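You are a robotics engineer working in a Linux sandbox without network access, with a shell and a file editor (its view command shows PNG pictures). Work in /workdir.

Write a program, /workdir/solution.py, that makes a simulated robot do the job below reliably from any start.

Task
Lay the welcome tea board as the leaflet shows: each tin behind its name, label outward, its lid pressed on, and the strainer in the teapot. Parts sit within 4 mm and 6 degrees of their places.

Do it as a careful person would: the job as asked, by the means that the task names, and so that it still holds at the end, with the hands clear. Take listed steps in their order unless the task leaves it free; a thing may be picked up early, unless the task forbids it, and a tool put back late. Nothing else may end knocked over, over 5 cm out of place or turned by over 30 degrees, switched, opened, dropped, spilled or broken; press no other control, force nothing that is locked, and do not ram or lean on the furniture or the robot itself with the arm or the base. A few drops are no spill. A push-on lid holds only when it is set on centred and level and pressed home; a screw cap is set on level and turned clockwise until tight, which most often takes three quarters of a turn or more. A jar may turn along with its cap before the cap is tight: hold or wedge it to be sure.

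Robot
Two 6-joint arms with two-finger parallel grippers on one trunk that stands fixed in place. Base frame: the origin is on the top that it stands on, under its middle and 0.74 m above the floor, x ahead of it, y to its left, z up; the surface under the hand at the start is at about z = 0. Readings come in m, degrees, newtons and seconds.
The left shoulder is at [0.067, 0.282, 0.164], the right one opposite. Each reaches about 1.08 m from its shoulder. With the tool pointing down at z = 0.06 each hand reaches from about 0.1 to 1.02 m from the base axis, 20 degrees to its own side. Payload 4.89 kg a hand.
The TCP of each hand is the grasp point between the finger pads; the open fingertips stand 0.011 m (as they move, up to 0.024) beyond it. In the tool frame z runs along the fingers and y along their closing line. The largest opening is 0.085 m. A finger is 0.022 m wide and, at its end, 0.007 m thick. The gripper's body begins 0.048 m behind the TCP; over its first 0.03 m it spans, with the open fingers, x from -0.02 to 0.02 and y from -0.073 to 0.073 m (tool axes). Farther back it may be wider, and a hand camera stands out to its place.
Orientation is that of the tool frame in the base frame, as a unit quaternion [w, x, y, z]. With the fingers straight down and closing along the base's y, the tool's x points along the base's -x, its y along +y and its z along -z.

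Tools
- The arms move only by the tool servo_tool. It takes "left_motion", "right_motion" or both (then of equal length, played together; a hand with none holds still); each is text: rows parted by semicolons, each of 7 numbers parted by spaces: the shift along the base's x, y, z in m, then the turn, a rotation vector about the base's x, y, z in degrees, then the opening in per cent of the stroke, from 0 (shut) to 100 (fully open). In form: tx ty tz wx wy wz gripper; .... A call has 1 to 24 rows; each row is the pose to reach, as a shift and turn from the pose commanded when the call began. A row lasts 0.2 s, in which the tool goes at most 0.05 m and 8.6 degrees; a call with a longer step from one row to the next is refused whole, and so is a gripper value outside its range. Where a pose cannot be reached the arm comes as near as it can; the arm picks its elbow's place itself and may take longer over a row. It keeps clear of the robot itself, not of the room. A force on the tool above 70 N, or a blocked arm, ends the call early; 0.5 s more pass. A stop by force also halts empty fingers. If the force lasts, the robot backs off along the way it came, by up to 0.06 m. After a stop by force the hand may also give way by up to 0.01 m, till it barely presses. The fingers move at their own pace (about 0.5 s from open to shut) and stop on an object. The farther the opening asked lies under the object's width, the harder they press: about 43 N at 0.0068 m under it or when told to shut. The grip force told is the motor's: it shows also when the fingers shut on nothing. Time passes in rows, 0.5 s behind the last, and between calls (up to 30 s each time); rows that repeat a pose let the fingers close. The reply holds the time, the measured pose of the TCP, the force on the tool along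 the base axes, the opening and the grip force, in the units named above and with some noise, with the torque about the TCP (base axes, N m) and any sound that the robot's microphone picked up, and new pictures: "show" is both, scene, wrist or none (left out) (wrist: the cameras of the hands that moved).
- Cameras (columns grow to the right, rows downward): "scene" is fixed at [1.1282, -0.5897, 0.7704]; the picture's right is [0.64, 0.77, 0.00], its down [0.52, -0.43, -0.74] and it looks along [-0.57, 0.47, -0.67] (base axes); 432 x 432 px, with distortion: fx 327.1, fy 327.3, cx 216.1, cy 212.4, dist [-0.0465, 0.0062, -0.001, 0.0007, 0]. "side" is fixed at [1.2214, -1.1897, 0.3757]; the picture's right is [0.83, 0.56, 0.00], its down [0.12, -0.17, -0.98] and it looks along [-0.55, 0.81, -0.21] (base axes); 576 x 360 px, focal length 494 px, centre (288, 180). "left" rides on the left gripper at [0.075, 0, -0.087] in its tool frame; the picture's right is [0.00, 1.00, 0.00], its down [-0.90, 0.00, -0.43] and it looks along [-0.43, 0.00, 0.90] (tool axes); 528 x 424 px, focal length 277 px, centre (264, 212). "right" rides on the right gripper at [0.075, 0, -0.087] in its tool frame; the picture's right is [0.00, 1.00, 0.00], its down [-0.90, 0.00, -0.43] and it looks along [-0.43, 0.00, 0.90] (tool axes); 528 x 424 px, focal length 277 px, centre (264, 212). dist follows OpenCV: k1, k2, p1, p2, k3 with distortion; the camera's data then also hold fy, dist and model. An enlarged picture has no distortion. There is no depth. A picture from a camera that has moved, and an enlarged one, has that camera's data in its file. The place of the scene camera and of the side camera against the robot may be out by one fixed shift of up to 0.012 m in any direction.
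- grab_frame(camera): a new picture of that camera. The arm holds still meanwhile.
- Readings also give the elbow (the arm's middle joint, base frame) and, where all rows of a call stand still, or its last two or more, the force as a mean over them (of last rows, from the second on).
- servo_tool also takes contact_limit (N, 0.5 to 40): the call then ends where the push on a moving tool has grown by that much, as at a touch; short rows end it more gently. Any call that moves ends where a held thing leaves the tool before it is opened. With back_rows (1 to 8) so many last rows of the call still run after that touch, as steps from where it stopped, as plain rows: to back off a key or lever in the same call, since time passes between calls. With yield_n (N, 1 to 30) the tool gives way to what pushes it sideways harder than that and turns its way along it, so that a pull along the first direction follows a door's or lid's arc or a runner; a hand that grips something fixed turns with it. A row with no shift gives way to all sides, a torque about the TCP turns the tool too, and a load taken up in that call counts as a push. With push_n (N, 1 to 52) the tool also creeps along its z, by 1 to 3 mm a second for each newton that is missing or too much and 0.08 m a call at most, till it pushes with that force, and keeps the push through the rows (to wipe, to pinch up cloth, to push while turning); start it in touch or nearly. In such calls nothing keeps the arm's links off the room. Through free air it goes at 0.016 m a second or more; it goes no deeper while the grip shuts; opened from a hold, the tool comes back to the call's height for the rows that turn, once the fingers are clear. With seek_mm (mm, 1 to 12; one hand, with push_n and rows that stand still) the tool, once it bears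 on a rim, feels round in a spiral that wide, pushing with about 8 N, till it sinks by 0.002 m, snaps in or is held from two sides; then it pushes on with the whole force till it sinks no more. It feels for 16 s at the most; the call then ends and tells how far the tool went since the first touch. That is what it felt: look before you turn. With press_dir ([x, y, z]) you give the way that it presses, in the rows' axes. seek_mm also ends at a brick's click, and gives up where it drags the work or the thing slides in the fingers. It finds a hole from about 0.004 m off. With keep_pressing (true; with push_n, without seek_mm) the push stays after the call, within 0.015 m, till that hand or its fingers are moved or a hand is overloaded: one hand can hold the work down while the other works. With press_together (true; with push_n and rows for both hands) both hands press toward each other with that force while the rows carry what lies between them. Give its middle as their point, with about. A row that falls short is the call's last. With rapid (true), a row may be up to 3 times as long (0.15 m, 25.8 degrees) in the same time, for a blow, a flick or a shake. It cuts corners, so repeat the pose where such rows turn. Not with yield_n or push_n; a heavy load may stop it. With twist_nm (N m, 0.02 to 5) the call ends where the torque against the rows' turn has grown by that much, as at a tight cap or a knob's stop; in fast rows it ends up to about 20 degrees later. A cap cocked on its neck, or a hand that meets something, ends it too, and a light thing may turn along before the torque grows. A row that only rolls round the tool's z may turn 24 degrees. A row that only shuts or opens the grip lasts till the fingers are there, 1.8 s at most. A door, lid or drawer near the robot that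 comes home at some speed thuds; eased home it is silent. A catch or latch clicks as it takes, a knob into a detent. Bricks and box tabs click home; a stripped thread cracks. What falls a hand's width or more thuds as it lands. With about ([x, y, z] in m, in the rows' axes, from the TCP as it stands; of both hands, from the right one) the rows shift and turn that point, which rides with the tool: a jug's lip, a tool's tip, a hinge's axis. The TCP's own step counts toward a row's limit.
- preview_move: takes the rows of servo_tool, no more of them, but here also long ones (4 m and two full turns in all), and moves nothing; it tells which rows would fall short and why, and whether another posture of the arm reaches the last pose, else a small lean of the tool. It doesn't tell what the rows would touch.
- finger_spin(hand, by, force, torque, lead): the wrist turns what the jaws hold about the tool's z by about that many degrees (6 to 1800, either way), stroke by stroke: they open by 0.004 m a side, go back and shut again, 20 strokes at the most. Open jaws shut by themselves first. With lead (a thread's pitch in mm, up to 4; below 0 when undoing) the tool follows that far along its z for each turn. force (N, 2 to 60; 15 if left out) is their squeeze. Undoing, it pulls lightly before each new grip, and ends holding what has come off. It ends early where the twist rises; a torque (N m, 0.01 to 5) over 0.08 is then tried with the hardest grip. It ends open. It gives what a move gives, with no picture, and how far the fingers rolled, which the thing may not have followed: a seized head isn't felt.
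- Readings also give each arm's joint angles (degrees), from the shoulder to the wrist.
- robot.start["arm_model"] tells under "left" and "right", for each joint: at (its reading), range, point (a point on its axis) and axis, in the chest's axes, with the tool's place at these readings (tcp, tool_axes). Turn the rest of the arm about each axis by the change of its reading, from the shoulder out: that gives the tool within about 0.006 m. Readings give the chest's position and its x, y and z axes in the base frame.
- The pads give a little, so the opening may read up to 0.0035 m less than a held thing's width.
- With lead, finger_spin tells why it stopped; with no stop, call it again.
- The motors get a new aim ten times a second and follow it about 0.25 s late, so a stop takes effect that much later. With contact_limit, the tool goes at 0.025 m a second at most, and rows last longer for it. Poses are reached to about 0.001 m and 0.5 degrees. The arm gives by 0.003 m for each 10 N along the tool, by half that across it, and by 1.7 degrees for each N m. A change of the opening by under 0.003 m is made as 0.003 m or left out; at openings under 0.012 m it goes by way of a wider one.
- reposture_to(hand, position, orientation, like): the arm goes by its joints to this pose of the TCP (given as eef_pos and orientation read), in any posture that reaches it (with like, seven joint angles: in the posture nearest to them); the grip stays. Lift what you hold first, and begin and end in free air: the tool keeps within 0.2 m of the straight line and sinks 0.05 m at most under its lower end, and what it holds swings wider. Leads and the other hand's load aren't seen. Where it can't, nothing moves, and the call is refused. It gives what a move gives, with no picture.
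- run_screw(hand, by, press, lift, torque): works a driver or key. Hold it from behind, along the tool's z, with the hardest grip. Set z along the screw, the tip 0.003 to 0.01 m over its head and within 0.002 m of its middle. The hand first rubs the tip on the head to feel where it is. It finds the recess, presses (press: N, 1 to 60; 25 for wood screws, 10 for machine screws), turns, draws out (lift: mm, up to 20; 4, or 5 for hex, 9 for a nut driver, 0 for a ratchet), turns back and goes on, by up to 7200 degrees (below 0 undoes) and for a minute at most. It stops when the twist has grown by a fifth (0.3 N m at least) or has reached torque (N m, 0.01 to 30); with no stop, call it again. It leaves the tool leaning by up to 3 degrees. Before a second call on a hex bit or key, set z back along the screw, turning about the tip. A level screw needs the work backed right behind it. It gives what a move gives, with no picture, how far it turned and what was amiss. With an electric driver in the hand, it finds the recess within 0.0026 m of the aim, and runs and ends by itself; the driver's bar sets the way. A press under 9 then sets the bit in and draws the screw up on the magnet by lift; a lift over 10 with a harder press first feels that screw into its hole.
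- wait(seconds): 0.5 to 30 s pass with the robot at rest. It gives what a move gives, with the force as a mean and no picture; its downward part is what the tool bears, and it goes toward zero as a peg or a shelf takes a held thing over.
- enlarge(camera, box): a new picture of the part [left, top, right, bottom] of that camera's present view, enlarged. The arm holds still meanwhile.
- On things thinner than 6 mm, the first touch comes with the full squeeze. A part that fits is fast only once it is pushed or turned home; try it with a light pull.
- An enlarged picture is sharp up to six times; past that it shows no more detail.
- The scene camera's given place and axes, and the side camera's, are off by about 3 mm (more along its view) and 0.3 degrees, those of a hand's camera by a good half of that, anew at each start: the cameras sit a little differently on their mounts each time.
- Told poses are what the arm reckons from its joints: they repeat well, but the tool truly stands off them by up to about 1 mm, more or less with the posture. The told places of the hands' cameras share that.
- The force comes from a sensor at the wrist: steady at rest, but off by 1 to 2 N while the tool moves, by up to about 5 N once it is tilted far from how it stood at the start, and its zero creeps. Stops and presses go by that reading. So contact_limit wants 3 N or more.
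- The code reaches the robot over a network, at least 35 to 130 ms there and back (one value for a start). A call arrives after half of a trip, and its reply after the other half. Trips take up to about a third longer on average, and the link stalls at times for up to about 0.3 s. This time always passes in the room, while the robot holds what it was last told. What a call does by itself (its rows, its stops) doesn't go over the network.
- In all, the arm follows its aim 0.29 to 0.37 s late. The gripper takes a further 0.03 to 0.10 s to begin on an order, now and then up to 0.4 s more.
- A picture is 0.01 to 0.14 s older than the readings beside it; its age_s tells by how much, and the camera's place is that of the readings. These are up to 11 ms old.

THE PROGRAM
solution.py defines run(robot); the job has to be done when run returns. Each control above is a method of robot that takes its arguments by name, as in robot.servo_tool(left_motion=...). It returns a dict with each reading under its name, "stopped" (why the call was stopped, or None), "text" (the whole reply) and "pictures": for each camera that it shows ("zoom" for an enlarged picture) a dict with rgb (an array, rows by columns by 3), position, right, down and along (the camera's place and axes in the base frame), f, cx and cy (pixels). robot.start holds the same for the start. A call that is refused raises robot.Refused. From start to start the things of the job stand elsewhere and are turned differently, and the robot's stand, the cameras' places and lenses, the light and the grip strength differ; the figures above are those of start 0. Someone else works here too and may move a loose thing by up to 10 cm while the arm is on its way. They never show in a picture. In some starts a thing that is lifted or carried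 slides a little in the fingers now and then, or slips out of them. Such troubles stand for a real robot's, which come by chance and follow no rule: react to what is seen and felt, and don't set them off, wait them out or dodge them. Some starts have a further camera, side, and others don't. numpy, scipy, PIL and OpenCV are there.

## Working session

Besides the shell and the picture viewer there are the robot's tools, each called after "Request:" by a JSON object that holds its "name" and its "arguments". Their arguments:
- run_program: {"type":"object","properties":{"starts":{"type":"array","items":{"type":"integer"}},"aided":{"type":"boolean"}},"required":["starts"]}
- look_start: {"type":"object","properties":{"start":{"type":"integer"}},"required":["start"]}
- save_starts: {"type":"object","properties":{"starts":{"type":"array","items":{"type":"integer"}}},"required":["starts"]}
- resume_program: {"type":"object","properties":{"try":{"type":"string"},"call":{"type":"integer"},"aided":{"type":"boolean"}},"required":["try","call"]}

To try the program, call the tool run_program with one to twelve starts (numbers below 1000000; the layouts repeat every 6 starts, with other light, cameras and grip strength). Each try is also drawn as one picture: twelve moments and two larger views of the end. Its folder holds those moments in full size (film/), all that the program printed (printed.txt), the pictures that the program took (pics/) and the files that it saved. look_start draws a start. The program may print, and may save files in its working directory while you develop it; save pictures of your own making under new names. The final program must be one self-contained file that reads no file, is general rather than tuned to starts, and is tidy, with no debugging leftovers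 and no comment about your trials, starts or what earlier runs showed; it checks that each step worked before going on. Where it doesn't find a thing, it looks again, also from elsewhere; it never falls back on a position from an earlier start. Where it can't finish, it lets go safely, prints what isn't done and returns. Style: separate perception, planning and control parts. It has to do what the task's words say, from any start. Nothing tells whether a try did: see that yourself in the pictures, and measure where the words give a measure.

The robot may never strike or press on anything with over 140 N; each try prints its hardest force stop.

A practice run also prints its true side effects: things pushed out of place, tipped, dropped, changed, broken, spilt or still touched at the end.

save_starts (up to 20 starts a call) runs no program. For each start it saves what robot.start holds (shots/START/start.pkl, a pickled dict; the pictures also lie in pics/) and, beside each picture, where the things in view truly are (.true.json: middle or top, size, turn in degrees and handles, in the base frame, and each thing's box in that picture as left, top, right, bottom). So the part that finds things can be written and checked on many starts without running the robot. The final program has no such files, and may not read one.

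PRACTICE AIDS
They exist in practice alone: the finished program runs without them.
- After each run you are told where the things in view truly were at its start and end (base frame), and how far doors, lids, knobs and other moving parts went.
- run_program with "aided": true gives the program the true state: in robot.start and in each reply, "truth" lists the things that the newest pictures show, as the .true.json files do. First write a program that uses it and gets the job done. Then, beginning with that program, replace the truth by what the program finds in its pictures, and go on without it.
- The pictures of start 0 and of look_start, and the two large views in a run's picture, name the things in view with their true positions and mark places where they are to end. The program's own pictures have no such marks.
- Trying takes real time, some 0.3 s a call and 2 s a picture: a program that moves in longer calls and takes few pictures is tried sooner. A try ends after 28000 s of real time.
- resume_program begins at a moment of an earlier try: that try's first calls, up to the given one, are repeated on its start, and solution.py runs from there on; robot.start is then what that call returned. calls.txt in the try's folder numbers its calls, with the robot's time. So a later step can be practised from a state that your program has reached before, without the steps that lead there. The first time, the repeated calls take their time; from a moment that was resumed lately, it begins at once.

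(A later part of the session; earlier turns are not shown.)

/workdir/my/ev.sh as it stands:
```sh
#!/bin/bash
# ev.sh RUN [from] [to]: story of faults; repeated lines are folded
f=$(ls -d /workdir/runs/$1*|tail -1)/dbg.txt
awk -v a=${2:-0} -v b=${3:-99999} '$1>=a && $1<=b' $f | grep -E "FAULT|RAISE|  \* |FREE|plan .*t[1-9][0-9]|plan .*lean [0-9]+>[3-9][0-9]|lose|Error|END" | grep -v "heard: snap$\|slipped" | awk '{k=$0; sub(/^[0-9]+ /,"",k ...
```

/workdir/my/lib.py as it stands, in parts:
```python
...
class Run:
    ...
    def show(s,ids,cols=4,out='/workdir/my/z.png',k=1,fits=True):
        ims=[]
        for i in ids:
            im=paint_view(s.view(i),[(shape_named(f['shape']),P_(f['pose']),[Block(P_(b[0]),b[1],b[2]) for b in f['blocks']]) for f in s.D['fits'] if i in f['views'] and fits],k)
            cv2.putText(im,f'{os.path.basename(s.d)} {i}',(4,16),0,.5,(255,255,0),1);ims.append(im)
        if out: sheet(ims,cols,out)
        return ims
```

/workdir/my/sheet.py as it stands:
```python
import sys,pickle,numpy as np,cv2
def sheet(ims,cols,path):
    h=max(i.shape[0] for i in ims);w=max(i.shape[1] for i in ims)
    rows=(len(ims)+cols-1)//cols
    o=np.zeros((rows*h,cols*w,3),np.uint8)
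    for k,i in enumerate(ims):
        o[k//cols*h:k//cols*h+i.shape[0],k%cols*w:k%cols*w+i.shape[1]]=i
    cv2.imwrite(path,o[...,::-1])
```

Request:
{"name": "run_program", "arguments": {"starts": [30,31,32,33,34,35], "aided": true}}

```text
start 30: the program ran to its end; ended at 1621 s after 868 calls; force stops 0; side effects: none; picture: runs/027_start30/film.png
truly, at the start (base frame, m): bamboo tea board middle [0.494, -0.08, 0.027], turned 85.0 degrees; small water bottle middle [0.373, -0.503, 0.076], turned 84.0 degrees; small water bottle middle [0.389, -0.348, 0.076], turned 84.0 degrees; sencha tea tin middle [0.377, 0.391, 0.041], turned 89.0 degrees; breakfast tea tin middle [0.374, 0.235, 0.041], turned 89.0 degrees; jasmine tea tin middle [0.375, 0.313, 0.041], turned 89.0 degrees; teapot middle [0.517, -0.442, 0.047], turned 84.0 degrees; tea strainer middle [0.413, -0.429, 0.032], turned 84.0 degrees; teapot lid middle [0.599, -0.523, 0.022], turned 84.0 degrees; tea cup middle [0.456, 0.233, 0.032], turned 89.0 degrees; tea cup middle [0.457, 0.314, 0.032], turned 89.0 degrees; sugar jar middle [0.459, 0.393, 0.029], turned 89.0 degrees; sugar jar lid middle [0.537, 0.348, 0.022], turned 89.0 degrees; sugar spoon middle [0.604, -0.446, 0.064], turned 84.0 degrees; sugar spoon middle [0.611, -0.382, 0.064], turned 84.0 degrees; tin lid middle [0.605, 0.235, 0.013], turned 179.0 degrees
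truly, at the end (base frame, m): bamboo tea board middle [0.494, -0.08, 0.027], turned 85.0 degrees; small water bottle middle [0.402, -0.228, 0.08], turned 84.0 degrees; small water bottle middle [0.408, -0.149, 0.08], turned 79.0 degrees; sencha tea tin middle [0.416, -0.054, 0.045], turned 85.0 degrees; breakfast tea tin middle [0.421, 0.016, 0.045], turned 85.0 degrees; jasmine tea tin middle [0.428, 0.085, 0.045], turned 85.0 degrees; teapot middle [0.544, -0.198, 0.051], turned 86.0 degrees; tea strainer middle [0.544, -0.196, 0.076], turned 82.0 degrees; teapot lid middle [0.544, -0.197, 0.11], turned 84.0 degrees; tea cup middle [0.573, -0.062, 0.036], turned 90.0 degrees; tea cup middle [0.578, 0.004, 0.036], turned 88.0 degrees; sugar jar middle [0.584, 0.072, 0.033], turned 74.0 degrees; sugar jar lid middle [0.584, 0.072, 0.065], turned 89.0 degrees; sugar spoon middle [0.509, -0.026, 0.08], turned 85.0 degrees; sugar spoon middle [0.513, 0.044, 0.08], turned 85.0 degrees; tin lid middle [0.416, -0.054, 0.077], turned 178.0 degrees
trouble: the bottle slipped out of the fingers
trouble: the jasmine tin is not where it was
trouble: the jasmine tin slipped out of the fingers
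trouble: the tin lid slipped out of the fingers
trouble: the tin lid slipped out of the fingers
trouble: there is no room to move the tin lid
trouble: there is no room to move the tin lid
trouble: there is no room to move the tin lid
trouble: there is no room to move the tin lid
trouble: there is no room to move the tin lid
trouble: the tin lid slipped out of the fingers
trouble: the teapot slipped out of the fingers
trouble: the strainer slipped out of the fingers
trouble: the cup slipped out of the fingers
not done: laying the tin lid

start 31: the program ran to its end; ended at 1240 s after 739 calls; force stops 0; side effects: none; picture: runs/027_start31/film.png
truly, at the start (base frame, m): bamboo tea board middle [0.424, -0.077, 0.027], turned 91.0 degrees; small water bottle middle [0.369, -0.512, 0.076], turned 82.0 degrees; small water bottle middle [0.391, -0.358, 0.076], turned 82.0 degrees; sencha tea tin middle [0.395, 0.389, 0.041], turned 83.0 degrees; breakfast tea tin middle [0.376, 0.234, 0.041], turned 83.0 degrees; jasmine tea tin middle [0.385, 0.312, 0.041], turned 83.0 degrees; teapot middle [0.515, -0.457, 0.047], turned 82.0 degrees; tea strainer middle [0.412, -0.44, 0.032], turned 82.0 degrees; teapot lid middle [0.594, -0.54, 0.022], turned 82.0 degrees; tea cup middle [0.457, 0.223, 0.032], turned 83.0 degrees; tea cup middle [0.467, 0.304, 0.032], turned 83.0 degrees; sugar jar middle [0.476, 0.382, 0.029], turned 83.0 degrees; sugar jar lid middle [0.55, 0.33, 0.022], turned 83.0 degrees; sugar spoon middle [0.602, -0.464, 0.064], turned 82.0 degrees; sugar spoon middle [0.611, -0.4, 0.064], turned 82.0 degrees; tin lid middle [0.606, 0.211, 0.013], turned 173.0 degrees
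truly, at the end (base frame, m): bamboo tea board middle [0.424, -0.077, 0.027], turned 91.0 degrees; small water bottle middle [0.346, -0.234, 0.08], turned 81.0 degrees; small water bottle middle [0.345, -0.152, 0.08], turned 81.0 degrees; sencha tea tin middle [0.343, -0.058, 0.045], turned 91.0 degrees; breakfast tea tin middle [0.344, 0.012, 0.045], turned 91.0 degrees; jasmine tea tin middle [0.342, 0.082, 0.045], turned 91.0 degrees; teapot middle [0.486, -0.188, 0.051], turned 90.0 degrees; tea strainer middle [0.486, -0.186, 0.076], turned 82.0 degrees; teapot lid middle [0.539, -0.287, 0.016], turned -109.0 degrees; tea cup middle [0.502, -0.051, 0.036], turned 82.0 degrees; tea cup middle [0.501, 0.016, 0.036], turned 83.0 degrees; sugar jar middle [0.5, 0.084, 0.033], turned 86.0 degrees; sugar jar lid middle [0.5, 0.084, 0.065], turned 83.0 degrees; sugar spoon middle [0.434, -0.022, 0.08], turned 91.0 degrees; sugar spoon middle [0.432, 0.048, 0.08], turned 91.0 degrees; tin lid middle [0.343, -0.058, 0.077], turned 160.0 degrees
trouble: the breakfast tin slipped out of the fingers
trouble: the tin lid is not where it was
trouble: the tin lid slipped out of the fingers
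trouble: the tin lid slipped out of the fingers
trouble: the tin lid slipped out of the fingers
trouble: the teapot lid slipped out of the fingers
trouble: there is no room to move the teapot lid
trouble: there is no room to move the teapot lid
trouble: there is no room to move the teapot lid
trouble: there is no room to move the teapot lid
trouble: there is no room to move the teapot lid
trouble: there is no room to move the teapot lid
trouble: there is no room to move the teapot lid
trouble: there is no room to move the teapot lid
trouble: there is no room to move the teapot lid
trouble: there is no room to move the teapot lid
trouble: there is no room to move the teapot lid
not done: laying the teapot lid

start 32: the program ran to its end; ended at 1731 s after 831 calls; force stops 0; side effects: none; picture: runs/027_start32/film.png
truly, at the start (base frame, m): bamboo tea board middle [0.466, -0.071, 0.027], turned 94.0 degrees; small water bottle middle [0.404, -0.53, 0.076], turned 93.0 degrees; small water bottle middle [0.396, -0.374, 0.076], turned 93.0 degrees; sencha tea tin middle [0.409, 0.379, 0.041], turned 85.0 degrees; breakfast tea tin middle [0.396, 0.223, 0.041], turned 85.0 degrees; jasmine tea tin middle [0.402, 0.301, 0.041], turned 85.0 degrees; teapot middle [0.537, -0.447, 0.047], turned 93.0 degrees; tea strainer middle [0.432, -0.45, 0.032], turned 93.0 degrees; teapot lid middle [0.631, -0.514, 0.022], turned 93.0 degrees; tea cup middle [0.477, 0.216, 0.032], turned 85.0 degrees; tea cup middle [0.484, 0.296, 0.032], turned 85.0 degrees; sugar jar middle [0.491, 0.375, 0.029], turned 85.0 degrees; sugar jar lid middle [0.566, 0.326, 0.022], turned 85.0 degrees; sugar spoon middle [0.624, -0.437, 0.064], turned 93.0 degrees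; sugar spoon middle [0.62, -0.373, 0.064], turned 93.0 degrees; tin lid middle [0.626, 0.208, 0.013], turned 175.0 degrees
truly, at the end (base frame, m): bamboo tea board middle [0.466, -0.071, 0.027], turned 94.0 degrees; small water bottle middle [0.398, -0.231, 0.08], turned 93.0 degrees; small water bottle middle [0.393, -0.152, 0.08], turned 93.0 degrees; sencha tea tin middle [0.384, -0.057, 0.045], turned 94.0 degrees; breakfast tea tin middle [0.38, 0.012, 0.045], turned 94.0 degrees; jasmine tea tin middle [0.374, 0.082, 0.045], turned 94.0 degrees; teapot middle [0.533, -0.179, 0.051], turned 95.0 degrees; tea strainer middle [0.533, -0.177, 0.076], turned 93.0 degrees; teapot lid middle [0.533, -0.177, 0.11], turned 94.0 degrees; tea cup middle [0.541, -0.041, 0.036], turned 84.0 degrees; tea cup middle [0.536, 0.027, 0.036], turned 86.0 degrees; sugar jar middle [0.531, 0.094, 0.033], turned 86.0 degrees; sugar jar lid middle [0.532, 0.094, 0.065], turned 85.0 degrees; sugar spoon middle [0.471, -0.017, 0.08], turned 94.0 degrees; sugar spoon middle [0.465, 0.055, 0.08], turned 94.0 degrees; tin lid middle [0.374, 0.082, 0.077], turned 26.0 degrees
trouble: the bottle slipped out of the fingers
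trouble: the breakfast tin slipped out of the fingers
trouble: the jasmine tin slipped out of the fingers
trouble: the tin lid slipped out of the fingers
trouble: there is no room to move the tin lid
trouble: there is no room to move the tin lid
trouble: there is no room to move the tin lid
trouble: there is no room to move the tin lid
trouble: there is no room to move the tin lid
trouble: there is no room to move the tin lid
trouble: there is no room to move the tin lid
trouble: there is no room to move the tin lid
trouble: there is no room to move the tin lid
trouble: there is no room to move the tin lid
trouble: there is no room to move the tin lid
trouble: the tin lid slipped out of the fingers
trouble: the teapot slipped out of the fingers
trouble: the tin lid slipped out of the fingers
the tea board is laid

start 33: the program ran to its end; ended at 1352 s after 726 calls; force stops 0; side effects: none; picture: runs/027_start33/film.png
truly, at the start (base frame, m): bamboo tea board middle [0.491, -0.087, 0.027], turned 93.0 degrees; small water bottle middle [0.382, -0.53, 0.076], turned 92.0 degrees; small water bottle middle [0.376, -0.374, 0.076], turned 92.0 degrees; sencha tea tin middle [0.411, 0.353, 0.041], turned 92.0 degrees; breakfast tea tin middle [0.416, 0.197, 0.041], turned 92.0 degrees; jasmine tea tin middle [0.414, 0.275, 0.041], turned 92.0 degrees; teapot middle [0.516, -0.449, 0.047], turned 92.0 degrees; tea strainer middle [0.411, -0.451, 0.032], turned 92.0 degrees; teapot lid middle [0.608, -0.517, 0.022], turned 92.0 degrees; tea cup middle [0.498, 0.198, 0.032], turned 92.0 degrees; tea cup middle [0.496, 0.279, 0.032], turned 92.0 degrees; sugar jar middle [0.493, 0.358, 0.029], turned 92.0 degrees; sugar jar lid middle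 [0.573, 0.318, 0.022], turned 92.0 degrees; sugar spoon middle [0.602, -0.441, 0.064], turned 92.0 degrees; sugar spoon middle [0.599, -0.377, 0.064], turned 92.0 degrees; tin lid middle [0.647, 0.208, 0.013], turned -178.0 degrees
truly, at the end (base frame, m): bamboo tea board middle [0.491, -0.087, 0.027], turned 93.0 degrees; small water bottle middle [0.419, -0.245, 0.08], turned 92.0 degrees; small water bottle middle [0.414, -0.167, 0.08], turned 93.0 degrees; sencha tea tin middle [0.409, -0.071, 0.045], turned 93.0 degrees; breakfast tea tin middle [0.406, -0.001, 0.045], turned 93.0 degrees; jasmine tea tin middle [0.402, 0.069, 0.045], turned 93.0 degrees; teapot middle [0.556, -0.196, 0.051], turned 92.0 degrees; tea strainer middle [0.555, -0.194, 0.076], turned 91.0 degrees; teapot lid middle [0.556, -0.195, 0.11], turned 93.0 degrees; tea cup middle [0.567, -0.058, 0.036], turned 92.0 degrees; tea cup middle [0.564, 0.008, 0.036], turned 95.0 degrees; sugar jar middle [0.561, 0.076, 0.033], turned 91.0 degrees; sugar jar lid middle [0.561, 0.076, 0.065], turned 92.0 degrees; sugar spoon middle [0.497, -0.032, 0.08], turned 93.0 degrees; sugar spoon middle [0.494, 0.038, 0.08], turned 92.0 degrees; tin lid middle [0.409, -0.071, 0.077], turned -72.0 degrees
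trouble: the sencha tin slipped out of the fingers
trouble: the tin lid slipped out of the fingers
trouble: the tin lid slipped out of the fingers
trouble: the tin lid slipped out of the fingers
trouble: the teapot slipped out of the fingers
trouble: the strainer slipped out of the fingers
trouble: the cup slipped out of the fingers
the tea board is laid

start 34: the program ran to its end; ended at 1639 s after 991 calls; force stops 0; side effects: none; picture: runs/027_start34/film.png
truly, at the start (base frame, m): bamboo tea board middle [0.495, -0.074, 0.027], turned 84.0 degrees; small water bottle middle [0.406, -0.498, 0.076], turned 90.0 degrees; small water bottle middle [0.406, -0.342, 0.076], turned 90.0 degrees; sencha tea tin middle [0.374, 0.365, 0.041], turned 100.0 degrees; breakfast tea tin middle [0.4, 0.211, 0.041], turned 100.0 degrees; jasmine tea tin middle [0.387, 0.288, 0.041], turned 100.0 degrees; teapot middle [0.543, -0.423, 0.047], turned 90.0 degrees; tea strainer middle [0.438, -0.42, 0.032], turned 90.0 degrees; teapot lid middle [0.633, -0.495, 0.022], turned 90.0 degrees; tea cup middle [0.481, 0.224, 0.032], turned 100.0 degrees; tea cup middle [0.468, 0.304, 0.032], turned 100.0 degrees; sugar jar middle [0.454, 0.381, 0.029], turned 100.0 degrees; sugar jar lid middle [0.539, 0.352, 0.022], turned 100.0 degrees; sugar spoon middle [0.63, -0.418, 0.064], turned 90.0 degrees; sugar spoon middle [0.63, -0.354, 0.064], turned 90.0 degrees; tin lid middle [0.627, 0.254, 0.013], turned -170.0 degrees
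truly, at the end (base frame, m): bamboo tea board middle [0.495, -0.074, 0.027], turned 84.0 degrees; small water bottle middle [0.4, -0.22, 0.08], turned 89.0 degrees; small water bottle middle [0.409, -0.14, 0.08], turned 93.0 degrees; sencha tea tin middle [0.525, 0.301, 0.041], turned 91.0 degrees; breakfast tea tin middle [0.425, 0.024, 0.045], turned 84.0 degrees; jasmine tea tin middle [0.432, 0.094, 0.045], turned 84.0 degrees; teapot middle [0.543, -0.191, 0.051], turned 84.0 degrees; tea strainer middle [0.542, -0.189, 0.076], turned 90.0 degrees; teapot lid middle [0.541, -0.189, 0.11], turned 91.0 degrees; tea cup middle [0.575, -0.056, 0.036], turned 99.0 degrees; tea cup middle [0.581, 0.009, 0.036], turned 100.0 degrees; sugar jar middle [0.589, 0.079, 0.033], turned 106.0 degrees; sugar jar lid middle [0.589, 0.079, 0.065], turned 122.0 degrees; sugar spoon middle [0.511, -0.02, 0.08], turned 84.0 degrees; sugar spoon middle [0.517, 0.049, 0.08], turned 84.0 degrees; tin lid middle [0.425, 0.024, 0.077], turned -157.0 degrees
trouble: the bottle slipped out of the fingers
trouble: the sencha tin slipped out of the fingers
trouble: the jasmine tin slipped out of the fingers
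trouble: the tin lid is not between the fingers
trouble: the tin lid slipped out of the fingers
trouble: the tin lid is not where it was
trouble: the tin lid slipped out of the fingers
trouble: the teapot slipped out of the fingers
trouble: the sugar jar slipped out of the fingers
trouble: the sugar jar slipped out of the fingers
not done: laying the sencha tin, laying the tin lid

start 35: the program ran to its end; ended at 1002 s after 592 calls; force stops 0; side effects: none; picture: runs/027_start35/film.png
truly, at the start (base frame, m): bamboo tea board middle [0.486, -0.08, 0.027], turned 92.0 degrees; small water bottle middle [0.407, -0.506, 0.076], turned 86.0 degrees; small water bottle middle [0.417, -0.351, 0.076], turned 86.0 degrees; sencha tea tin middle [0.406, 0.367, 0.041], turned 90.0 degrees; breakfast tea tin middle [0.406, 0.211, 0.041], turned 90.0 degrees; jasmine tea tin middle [0.406, 0.289, 0.041], turned 90.0 degrees; teapot middle [0.549, -0.44, 0.047], turned 86.0 degrees; tea strainer middle [0.444, -0.431, 0.032], turned 86.0 degrees; teapot lid middle [0.634, -0.517, 0.022], turned 86.0 degrees; tea cup middle [0.488, 0.21, 0.032], turned 90.0 degrees; tea cup middle [0.488, 0.291, 0.032], turned 90.0 degrees; sugar jar middle [0.488, 0.37, 0.029], turned 90.0 degrees; sugar jar lid middle [0.567, 0.327, 0.022], turned 90.0 degrees; sugar spoon middle [0.635, -0.44, 0.064], turned 86.0 degrees; sugar spoon middle [0.64, -0.376, 0.064], turned 86.0 degrees; tin lid middle [0.637, 0.215, 0.013], turned -180.0 degrees
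truly, at the end (base frame, m): bamboo tea board middle [0.486, -0.08, 0.027], turned 92.0 degrees; small water bottle middle [0.413, -0.238, 0.08], turned 71.0 degrees; small water bottle middle [0.409, -0.159, 0.08], turned 86.0 degrees; sencha tea tin middle [0.405, -0.062, 0.045], turned 92.0 degrees; breakfast tea tin middle [0.402, 0.007, 0.045], turned 93.0 degrees; jasmine tea tin middle [0.4, 0.076, 0.045], turned 92.0 degrees; teapot middle [0.55, -0.189, 0.051], turned 92.0 degrees; tea strainer middle [0.549, -0.187, 0.076], turned 86.0 degrees; teapot lid middle [0.55, -0.186, 0.11], turned 86.0 degrees; tea cup middle [0.563, -0.053, 0.036], turned 90.0 degrees; tea cup middle [0.56, 0.016, 0.036], turned 90.0 degrees; sugar jar middle [0.558, 0.083, 0.033], turned 75.0 degrees; sugar jar lid middle [0.558, 0.083, 0.065], turned 90.0 degrees; sugar spoon middle [0.494, -0.025, 0.08], turned 92.0 degrees; sugar spoon middle [0.494, 0.046, 0.08], turned 92.0 degrees; tin lid middle [0.405, -0.063, 0.078], turned 178.0 degrees
trouble: the tin lid slipped out of the fingers
trouble: the tin lid slipped out of the fingers
trouble: the tin lid slipped out of the fingers
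trouble: the teapot slipped out of the fingers
the tea board is laid
```

```bash
cd /workdir/my; for s in 30 31 32 33 34 35; do echo "== $s"; ./ev.sh 027_start$s; done; grep -c "Error" ../runs/027*/dbg.txt
```

```text
== 30
45 FAULT bottle (408.9,-147.2,51.8|-4.9,t0.1) row 7/10
45 lose bottle
148 lose jasmine tin
148 RAISE the jasmine tin is not where it was
172 FAULT jasmine tin (403.8,168.8,66.9|-2.6,t0.5) row 4/10
172 lose jasmine tin
221 FAULT tin lid (557.8,163.0,103.5|-4.4,t0.4) row 5/17
221 lose tin lid
235 plan tin lid left place (590.1,212.4,10.3|89.0,t12.8)>(415.8,-54.0,70.2|85.6,t0.0) yaw 60>56 lean 13>0 0.6s
275 FAULT tin lid (421.1,16.6,109.9|-4.2,t0.3) row 14/17
275 lose tin lid
290 RAISE there is no room to move the tin lid
300 RAISE there is no room to move the tin lid
340 plan tin lid left FREE (480.0,25.0,35.7|8.9,t179.2)>(582.0,260.0,26.0|-0.0,t90.0) yaw -6>0 lean 19>73 24.9s
351 FAULT tin lid (536.8,159.5,96.4|3.6,t129.0) row 9/18
391 plan tin lid left FREE (490.8,208.8,26.4|-91.5,t164.9)>(607.0,320.0,26.0|180.0,t90.0) yaw 118>-0 lean 36>50 4.3s
533 FAULT teapot (545.6,-194.0,52.0|-4.9,t0.3) row 10/12
533 lose teapot
631   *  | heard: thud
631 FAULT strainer (458.4,-351.0,117.6|-4.5,t0.1) row 6/15
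631 lose strainer
700   * stopped in row 5 (left hand): the held thing left the tool; the commanded pose is now the measured one | 
700 lose cup
868 END cpu 340
== 31
111 FAULT breakfast tin (343.7,12.7,61.1|0.6,t0.2) row 10/12
111 lose breakfast tin
172 lose tin lid
172 RAISE the tin lid is not where it was
197   *  | heard: thud
197 FAULT tin lid (436.8,91.7,105.1|1.2,t0.1) row 8/17
197 lose tin lid
259 FAULT tin lid (363.1,32.7,108.0|1.8,t0.5) row 14/18
314 FAULT tin lid (361.7,101.5,108.2|-0.8,t0.4) row 15/19
339 plan tin lid left FREE (378.0,183.3,23.3|88.3,t151.0)>(582.0,240.0,26.0|180.0,t90.0) yaw -119>0 lean 21>55 3.7s
363 plan tin lid left FREE (580.5,243.2,26.1|179.3,t91.9)>(675.0,120.0,0.0|-120.0,t0.0) yaw -1>60 lean 26>66 1.8s
560   *  | heard: thud
560 FAULT teapot lid (518.0,-295.5,141.6|0.0,t0.4) row 13/20
560 lose teapot lid
574 RAISE there is no room to move the teapot lid
583 RAISE there is no room to move the teapot lid
739 END cpu 111
== 32
45 FAULT bottle (391.3,-206.2,50.0|4.4,t0.1) row 6/11
45 lose bottle
135 FAULT breakfast tin (387.7,117.3,60.9|-0.3,t0.1) row 5/12
135 lose breakfast tin
149 plan breakfast tin left FREE (400.5,181.5,21.3|89.8,t63.8)>(625.0,120.0,0.0|60.0,t0.0) yaw 90>60 lean 40>24 0.5s
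211 FAULT jasmine tin (382.0,136.9,60.9|1.9,t0.3) row 7/12
211 lose jasmine tin
225 plan jasmine tin left place (387.9,208.6,10.9|-0.4,t11.2)>(374.4,82.7,10.0|4.1,t0.0) yaw -90>-86 lean 5>6 0.1s
259 FAULT tin lid (384.8,-57.8,109.0|4.0,t0.5) row 14/17
259 lose tin lid
274 RAISE there is no room to move the tin lid
284 RAISE there is no room to move the tin lid
384 plan tin lid left FREE (433.5,-27.2,35.7|-138.8,t179.4)>(632.0,100.0,20.0|-0.0,t90.0) yaw -154>0 lean 37>55 9.2s
396 FAULT tin lid (576.1,66.5,102.7|-42.8,t117.6) row 19/30
396 lose tin lid
411 plan tin lid left place (523.5,105.5,18.4|-55.7,t24.5)>(374.2,82.0,70.2|-56.8,t0.0) yaw -56>-57 lean 1>24 0.9s
452 FAULT teapot (533.7,-205.7,51.4|4.3,t0.1) row 8/12
452 lose teapot
465 plan teapot right place (534.2,-287.0,12.8|5.4,t23.3)>(532.9,-175.1,10.0|4.5,t0.0) yaw -85>-86 lean 11>12 0.1s
711   *  | heard: thud
711 FAULT tin lid (465.8,126.1,152.1|3.9,t0.3) row 14/22
734 plan tin lid left FREE (498.2,152.3,23.5|-86.2,t142.1)>(507.0,280.0,26.0|180.0,t90.0) yaw 94>0 lean 2>54 3.1s
831 END cpu 503
== 33
84 FAULT sencha tin (411.0,212.0,113.4|2.5,t0.3) row 8/21
84 lose sencha tin
98 plan sencha tin left FREE (330.2,123.1,24.7|-49.8,t89.9)>(575.0,240.0,6.0|-0.0,t0.0) yaw -50>-0 lean 6>84 0.6s
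202 FAULT tin lid (410.8,-71.4,109.1|3.4,t0.2) row 16/18
202 lose tin lid
219 plan tin lid left FREE (465.4,-17.0,35.8|-2.8,t178.6)>(607.0,220.0,26.0|-0.0,t90.0) yaw -3>0 lean 19>72 23.2s
239 plan tin lid left FREE (594.1,221.9,25.8|0.2,t90.0)>(675.0,100.0,0.0|-0.0,t0.0) yaw 0>0 lean 54>36 5.9s
344   *  | heard: thud
344 FAULT tin lid (533.9,153.1,104.8|2.6,t0.4) row 8/18
344 lose tin lid
398   *  | heard: thud
398 FAULT tin lid (532.9,223.6,104.8|3.7,t0.3) row 8/18
453 FAULT teapot (546.7,-250.2,49.9|2.6,t0.6) row 7/12
453 lose teapot
500 FAULT strainer (452.7,-373.0,117.1|2.5,t0.1) row 6/16
500 lose strainer
567 FAULT cup (523.5,170.7,83.2|2.9,t0.1) row 6/15
567 lose cup
726 END cpu 193
== 34
42 FAULT bottle (409.6,-168.2,50.9|-5.6,t0.2) row 6/10
42 lose bottle
57 lose bottle
69 plan bottle right FREE (403.2,-226.6,46.6|108.7,t89.9)>(675.0,-240.0,0.0|120.0,t0.0) yaw -71>-60 lean 42>48 0.9s
144 FAULT sencha tin (393.1,188.7,114.4|2.9,t0.3) row 9/20
144 lose sencha tin
159 plan sencha tin left FREE (266.3,299.0,23.7|-127.4,t89.6)>(550.0,280.0,6.0|-0.0,t0.0) yaw -127>0 lean 12>78 2.2s
188 plan sencha tin left FREE (548.1,279.4,5.7|0.1,t0.0)>(550.0,280.0,6.0|-0.0,t0.0) yaw 0>-0 lean 0>0 0.1s
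335 FAULT jasmine tin (425.3,121.2,60.7|-3.6,t0.3) row 7/11
335 lose jasmine tin
348 plan jasmine tin left place (411.5,183.5,12.2|5.4,t15.0)>(432.6,93.5,10.0|-5.9,t0.0) yaw -84>-96 lean 9>6 0.1s
378 RAISE the tin lid is not between the fingers
399   *  | heard: thud
399 FAULT tin lid (554.0,169.4,103.8|-6.3,t0.2) row 6/16
399 lose tin lid
413 plan tin lid left place (587.8,209.3,12.8|103.8,t20.8)>(424.2,24.4,69.7|114.0,t0.0) yaw -76>-66 lean 3>18 0.6s
443 lose tin lid
443 RAISE the tin lid is not where it was
469   *  | heard: thud
469 FAULT tin lid (576.6,220.0,103.3|-5.5,t0.5) row 4/14
522 FAULT teapot (543.6,-247.7,49.9|-4.1,t0.3) row 6/11
522 lose teapot
535 plan teapot right place (544.9,-315.4,12.7|-3.7,t11.7)>(544.9,-188.3,10.0|-5.6,t0.0) yaw 86>84 lean 6>6 0.0s
637   * stopped in row 5 (left hand): the held thing left the tool; the commanded pose is now the measured one | 
637 lose sugar jar
662   * stopped in row 5 (left hand): the held thing left the tool; the commanded pose is now the measured one | 
662 lose sugar jar
991 END cpu 219
== 35
155 FAULT tin lid (512.1,64.8,105.4|2.3,t0.3) row 9/18
155 lose tin lid
210   *  | heard: thud
210 FAULT tin lid (564.7,201.7,104.0|3.4,t0.3) row 6/18
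210 lose tin lid
263 FAULT tin lid (490.7,186.5,106.4|1.9,t0.2) row 10/18
277 plan tin lid left FREE (535.1,225.7,20.1|-138.7,t179.4)>(607.0,240.0,26.0|-0.0,t90.0) yaw -139>0 lean 37>54 5.6s
299 plan tin lid left FREE (605.7,236.2,26.8|-180.0,t90.1)>(600.0,240.0,6.0|180.0,t0.0) yaw 0>-0 lean 30>60 2.0s
364 FAULT teapot (552.1,-187.6,52.5|2.4,t0.4) row 10/12
364 lose teapot
592 END cpu 71
../runs/027_start30/dbg.txt:0
../runs/027_start31/dbg.txt:0
../runs/027_start32/dbg.txt:0
../runs/027_start33/dbg.txt:0
../runs/027_start34/dbg.txt:0
../runs/027_start35/dbg.txt:0
```

```bash
cd /workdir/my; f=../runs/027_start34/dbg.txt; awk '$1>=144 && $1<=240' $f | grep -v "wait\|BOARD" | cut -c1-150 | head -70; cat > t20.py <<'E'
from lib import *
r=Run('027_start34');ids=[i for i in r.ids if 170<i<=190];print(ids)
r.show(ids[:8],4)
E
python3 t20.py
```

```text
144 FAULT sencha tin (393.1,188.7,114.4|2.9,t0.3) row 9/20
144 RAISE the sencha tin slipped out of the fingers
144 lose sencha tin
144 recover sencha tin
145 find_board left
147 advance sencha tin
147 search sencha tin
147 survey  
151   fit TIN_red (402.2,207.8,6.0|12.3,t0.0) d 1.5 -3.1 0.0 0.0 0.0 2.3 s0.68 p0.93
151   fit TIN_blue (387.9,290.0,6.0|9.9,t0.0) d -0.1 2.2 0.0 0.0 0.0 0.9 s0.59 p0.90
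151   fit CUP (468.6,303.3,6.0|-0.0,t0.0) d 0.2 -0.1 0.0 0.0 0.0 0.0 s0.71 p1.00
151   fit CUP (482.0,223.5,6.0|-0.0,t0.0) d 0.2 0.1 0.0 -0.0 0.0 -0.0 s0.76 p1.00
151   fit JAR (455.6,380.9,6.0|0.0,t0.0) d 0.1 -0.2 -0.0 0.0 0.0 -0.0 s0.66 p1.00
151   fit JAR_LID (540.3,351.6,6.0|0.0,t0.0) d 0.1 -0.1 0.0 0.0 0.0 0.0 s0.60 p1.00
151   fit TIN_green (418.0,-45.7,10.0|-5.9,t0.0) d 0.0 0.0 0.0 0.0 0.0 0.0 s0.00 p0.00
151 tumbled  
151   fit TIN_green (270.2,296.9,29.5|-127.8,t90.6) d -2.5 1.1 -5.2 4.9 7.4 1.4 s0.48 p0.82
151   fit TIN_green (267.9,298.8,24.3|-126.6,t90.3) d -4.6 2.9 -2.9 1.3 2.3 1.2 s0.55 p0.88
151   fit TIN_green (309.1,296.4,56.7|-38.4,t127.1) d 0.1 0.8 -0.6 -2.2 -7.4 1.4 s0.43 p0.50
151 examine sencha tin
153    feel {'contact_limit': 6}  z 186.3 F [ 0.5 -0.2  1.6] gap 60.0
158    feel {'contact_limit': 6}  z 170.3 F [ 0.4 -0.4  2.2] gap 60.0
159   fit TIN_green (266.3,299.0,23.7|-127.4,t89.6) d -1.3 -0.1 -0.1 -0.3 -1.6 -0.8 s0.53 p0.72
159   fit TIN_green (302.6,346.8,23.8|52.7,t89.9) d -6.8 -7.1 -0.3 -0.7 -1.4 -0.7 s0.40 p0.80
159 plan sencha tin left FREE (266.3,299.0,23.7|-127.4,t89.6)>(550.0,280.0,6.0|-0.0,t0.0) yaw -127>0 lean 12>78 2.2s
162    feel {'contact_limit': 6}  z 95.0 F [0.3 0.4 1.3] gap 60.0
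163   fit TIN_green (265.6,299.5,23.7|-127.5,t89.6) d -0.6 0.4 -0.0 -0.0 -0.0 -0.2 s0.59 p0.75
163 pick_up left sencha tin
165    feel {'contact_limit': 6}  z 44.7 F [0.2 0.2 1. ] gap 60.0
167    feel {'contact_limit': 20}  z 59.7 F [-0.1  0.  -0.2] gap 47.9
168 put_down left 
168 TIGHT left (546.0,285.3,182.7|-11.5,t110.1) 4
171    feel {'contact_limit': 6}  z 98.5 F [ 0.6 -1.   2.5] gap 47.9
172    feel {'contact_limit': 5} STOP z 61.0 F [ 0.1 -0.9  4.3] gap 47.9
172 release sencha tin short 1.7
174 examine sencha tin
180   fit TIN_green (548.1,279.5,5.8|0.1,t0.1) d -1.7 -0.2 -0.3 0.2 -0.0 0.1 s0.66 p0.52
180   fit TIN_green (548.1,279.4,5.7|0.1,t0.0) d -0.0 -0.0 -0.0 0.0 -0.0 -0.0 s0.66 p0.52
180 advance sencha tin
180 read_label sencha tin
188 plan sencha tin left FREE (548.1,279.4,5.7|0.1,t0.0)>(550.0,280.0,6.0|-0.0,t0.0) yaw 0>-0 lean 0>0 0.1s
190    feel {'contact_limit': 6}  z 119.0 F [0.2 0.3 0.5] gap 60.0
191   fit TIN_green (547.9,279.1,5.7|0.3,t0.0) d -0.1 -0.3 0.0 0.0 0.0 0.2 s0.54 p0.85
191 pick_up left sencha tin
195    feel {'contact_limit': 6}  z 57.1 F [0.1 0.3 0.6] gap 60.0
197   fit TIN_green (547.6,278.7,5.7|0.5,t0.4) d 0.0 -0.6 -0.0 -0.0 -0.0 -0.0 s0.47 p0.50
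198    feel {'contact_limit': 20}  z 71.6 F [ 0.5  0.4 -0.8] gap 47.9
199 put_down left 
201    feel {'contact_limit': 6}  z 96.9 F [ 0.2  0.6 -0.3] gap 47.9
202    feel {'contact_limit': 5} STOP z 57.4 F [0.5 0.4 1.1] gap 47.9
202 release sencha tin short -0.2
204 examine sencha tin
210   fit TIN_green (549.7,279.8,6.4|-0.2,t0.5) d 0.2 0.4 0.3 0.3 0.8 -0.2 s0.59 p0.52
210   fit TIN_green (550.2,279.7,6.3|-0.3,t0.0) d 0.2 0.0 -0.2 0.0 0.0 -0.0 s0.58 p0.52
210 advance sencha tin
210 read_label sencha tin
218 plan sencha tin left FREE (550.2,279.7,6.3|-0.3,t0.0)>(550.0,280.0,6.0|-0.0,t0.0) yaw -0>-0 lean 0>0 0.1s
220    feel {'contact_limit': 6}  z 118.9 F [-0.1  0.3  0.6] gap 60.0
221   fit TIN_green (549.8,279.6,6.3|-0.4,t0.0) d -0.4 -0.1 0.0 0.0 -0.0 -0.2 s0.56 p0.85
221 pick_up left sencha tin
225    feel {'contact_limit': 6}  z 57.2 F [0.  0.3 0.4] gap 60.0
227   fit TIN_green (550.3,278.7,6.3|-0.8,t0.4) d -0.0 -0.6 0.0 -0.0 -0.0 0.0 s0.52 p0.50
228    feel {'contact_limit': 20}  z 72.1 F [ 0.2  0.  -1.2] gap 47.9
229 put_down left 
231    feel {'contact_limit': 6}  z 95.7 F [ 0.   0.3 -0.1] gap 47.9
232    feel {'contact_limit': 5} STOP z 57.6 F [0.2 0.7 1.1] gap 47.9
232 release sencha tin short 0.3
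234 examine sencha tin
240   fit TIN_green (550.6,281.1,5.9|0.7,t0.4) d 0.1 0.2 -0.3 0.3 0.0 0.5 s0.63 p0.58
240   fit TIN_green (550.4,281.0,5.8|0.7,t0.0) d -0.0 -0.0 -0.1 0.0 -0.0 0.0 s0.63 p0.60
[176, 178, 180, 182, 184, 186, 188]
```

View /workdir/my/z.png

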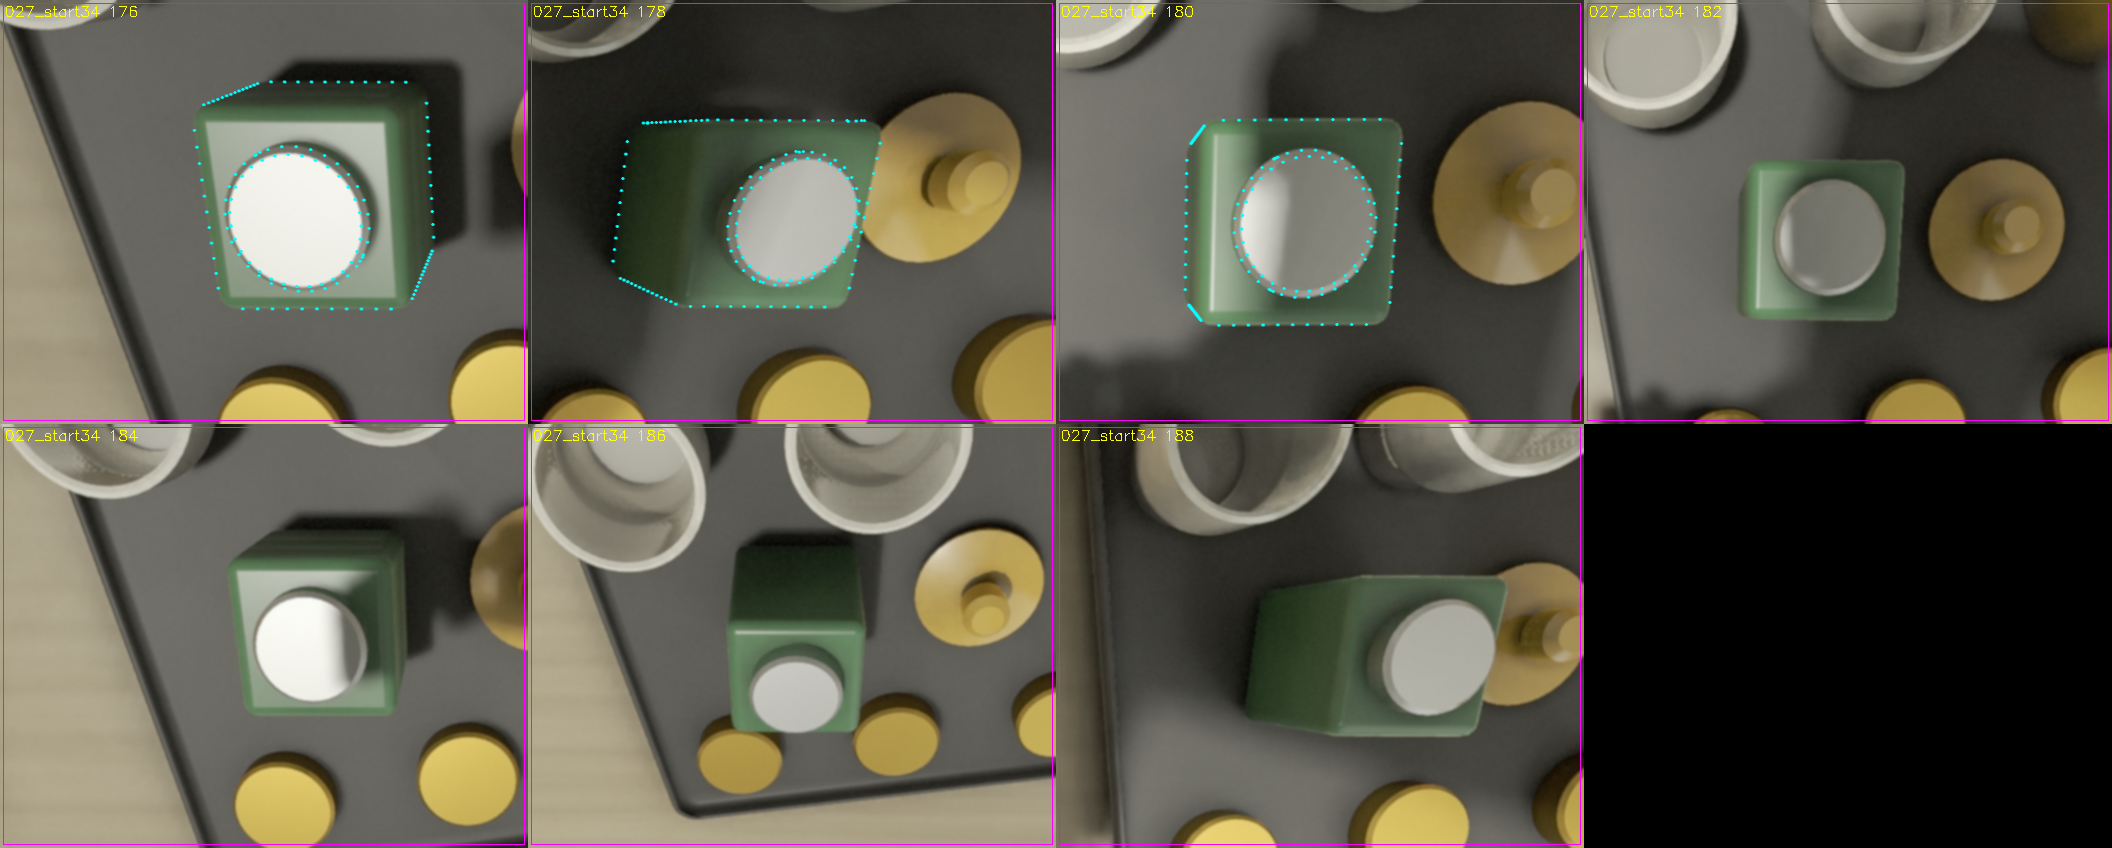

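```bash
cd /workdir/my; grep -E "^57[0-4] " ../runs/027_start31/dbg.txt | cut -c1-140; awk '$1>=385 && $1<=430' ../runs/027_start30/dbg.txt | grep -E "plan|fit TIN_LID|adv|release" | cut -c1-150;  cat > t20.py <<'E'
from lib import *
ims=[]
for run,lo,hi in (('027_start31',568,574),('027_start30',284,290),('027_start32',268,274)):
    r=Run(run);ids=[i for i in r.ids if lo<i<=hi];print(ids)
    ims+=r.show(ids[-3:],out=None,fits=False)
sheet(ims,3,'z.png')
E
python3 t20.py; cat t16.py
```

```text
573    feel {'contact_limit': 6}  z 161.9 F [-0.8 -0.3  0.6] gap 33.3
574   fit TEAPOT_LID (538.2,-290.8,31.1|-34.0,t170.0) d 4.3 -0.7 -0.2 -2.6 -20.1 -5.0 s0.70 p0.67
574   fit TEAPOT_LID (538.3,-287.8,15.0|147.4,t10.1) d 4.3 -3.1 14.1 -2.2 -18.5 -3.4 s0.34 p0.67
574 RAISE there is no room to move the teapot lid
574 recover teapot lid
574 find_board right
391   fit TIN_LID (490.4,204.8,13.4|0.3,t17.6) d -0.6 0.7 7.1 -17.6 0.5 0.2 s0.53 p1.00
391   fit TIN_LID (490.8,208.8,26.4|-179.6,t164.9) d -0.2 0.7 6.6 -15.1 0.4 0.3 s0.52 p0.98
391 plan tin lid left FREE (490.8,208.8,26.4|-91.5,t164.9)>(607.0,320.0,26.0|180.0,t90.0) yaw 118>-0 lean 36>50 4.3s
395   fit TIN_LID (490.1,208.5,26.4|-92.9,t164.9) d -0.8 -0.2 0.0 -0.0 0.0 -1.3 s0.36 p1.00
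406 release tin lid short 0.4
415   fit TIN_LID (605.9,327.9,25.6|-178.8,t93.0) d -1.1 7.7 -0.7 0.1 -2.9 1.0 s0.14 p0.94
415   fit TIN_LID (592.3,326.0,26.3|-1.7,t89.7) d -0.7 5.7 0.4 -0.0 -0.2 -1.9 s0.12 p0.79
415 advance tin lid
419   fit TIN_LID (607.2,383.3,6.0|0.0,t0.0) d -0.2 0.4 0.0 0.0 0.0 0.0 s0.61 p1.00
419   fit TIN_LID (607.3,383.4,6.0|0.0,t0.0) d -1.0 -0.0 0.0 0.0 0.0 0.0 s0.77 p0.00
419   fit TIN_LID (427.8,85.0,69.9|-5.0,t0.0) d 0.0 0.0 -0.0 0.0 0.0 0.0 s0.00 p0.00
419   fit TIN_LID (606.2,385.4,2.6|120.7,t13.3) d 1.7 -1.1 -5.5 -0.4 -3.4 0.6 s0.60 p0.00
419   fit TIN_LID (606.2,384.3,14.8|-0.5,t178.6) d 1.2 -0.9 -2.2 -1.4 0.3 -0.5 s0.71 p0.00
419   fit TIN_LID (609.8,386.2,4.7|59.9,t13.9) d -1.1 -0.3 -3.5 -1.1 0.2 -0.1 s0.70 p0.00
419   fit TIN_LID (450.0,402.5,35.1|148.4,t43.6) d -0.9 -0.1 1.1 -0.9 -1.1 0.2 s0.47 p0.00
423   fit TIN_LID (607.3,382.9,6.0|0.0,t0.0) d 0.1 -0.4 0.0 0.0 0.0 0.0 s0.66 p1.00
423   fit TIN_LID (607.8,383.0,6.0|0.0,t0.0) d -0.5 0.6 0.0 0.0 -0.0 0.0 s0.79 p0.00
423   fit TIN_LID (430.3,83.8,67.6|-5.2,t0.0) d 2.5 -1.3 -2.3 0.0 -0.0 0.0 s0.35 p0.47
423   fit TIN_LID (451.2,402.8,35.8|125.5,t41.0) d -1.2 -0.7 2.0 -2.5 -3.4 -1.6 s0.62 p0.00
423   fit TIN_LID (608.1,385.0,15.9|-58.7,t164.7) d 2.1 1.8 -5.8 0.0 0.5 1.3 s0.56 p0.00
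423   fit TIN_LID (606.1,385.7,3.1|119.6,t10.3) d 1.6 -0.2 -4.9 -3.4 -3.7 -0.4 s0.67 p0.00
423   fit TIN_LID (453.5,406.0,33.6|104.6,t39.1) d -0.4 1.9 -0.1 -5.7 -1.8 -1.3 s0.64 p0.00
423   fit TIN_LID (605.7,383.2,18.6|-119.8,t167.1) d 1.5 -0.2 -3.1 -1.8 1.0 0.2 s0.57 p0.00
423   fit TIN_LID (609.5,385.5,3.4|59.7,t12.9) d -1.2 -0.6 -4.8 -1.5 1.6 -0.3 s0.70 p0.00
423   fit TIN_LID (444.2,87.0,33.3|172.7,t109.3) d 0.7 1.4 6.9 0.1 4.3 0.5 s0.48 p0.26
423   fit TIN_LID (414.3,66.8,29.5|-119.8,t29.8) d 1.0 0.1 -0.5 -0.0 -0.4 0.2 s0.48 p0.00
430   fit TIN_LID (431.6,80.9,70.0|-5.9,t12.9) d 0.2 -1.9 2.3 -10.0 -8.2 -0.0 s0.23 p0.17
430   fit TIN_LID (431.2,83.3,85.3|173.7,t165.2) d 1.9 -2.0 4.0 -11.3 -9.5 -0.1 s0.19 p0.00
430   fit TIN_LID (431.4,82.4,68.4|-5.9,t0.0) d 0.9 0.2 -1.4 -0.0 0.0 0.0 s0.19 p0.17
[569, 571, 574]
[286, 289, 290]
[270, 273, 274]
from mock import *
import re
def case(s):
    r=Run(f'025_start{s}');f=[f for f in r.D['fits'] if f['shape']=='SPOON' and P_(f['pose']).tilt>40 and len(f['views'])==3][-1]
    S=scene(s%6)
    for p in S.parts[:-1]: p.put(p.goal,p.support)
    sp=S.parts[-1];sp.put(P_(f['pose']));return r,f,S,sp
if __name__=='__main__':
  ims=[]
  for s in (26,27,28,29):
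    r,f,S,sp=case(s);print(s,fmt(sp.pose),'axis',sp.pose.R[:,2],'y',sp.pose.R[:,1],'%.2f'%f['support'])
    ims+=[paint_view(r.view(i),[(SPOON,sp.pose)],.6) for i in f['views'][::2]]
    for side in SIDES:
        P=TransferPlanner(S,sp,side,sp.grips[0],-3);rows=[]
        for take in P._takes():
            for spin in (0,180):
                t=Transfer(side,sp,P.grip,sp.pose,take.inverse()@sp.pose,sp.place.spun(spin),S.board);give=t.tool_for(t.target)
                rows.append((P._cost(take,P.floor)+P._cost(give,0),take.yaw,lean_of(take),hand_room(take,P.points,P.blocks,P.floor+8),P._links_room(take),give.yaw,lean_of(give),hand_room(give,P.points,P.blocks,8),P._links_room(give),P._way_cost(take,give)))
        for row in sorted(rows)[:2]: print('  ',side,len(rows),'cost %.0f take yaw %.0f lean %.0f hand %.0f links %.0f | give yaw %.0f lean %.0f hand %.0f links %.0f | way %.0f'%row)
  sheet(ims,4,'z.png')
```

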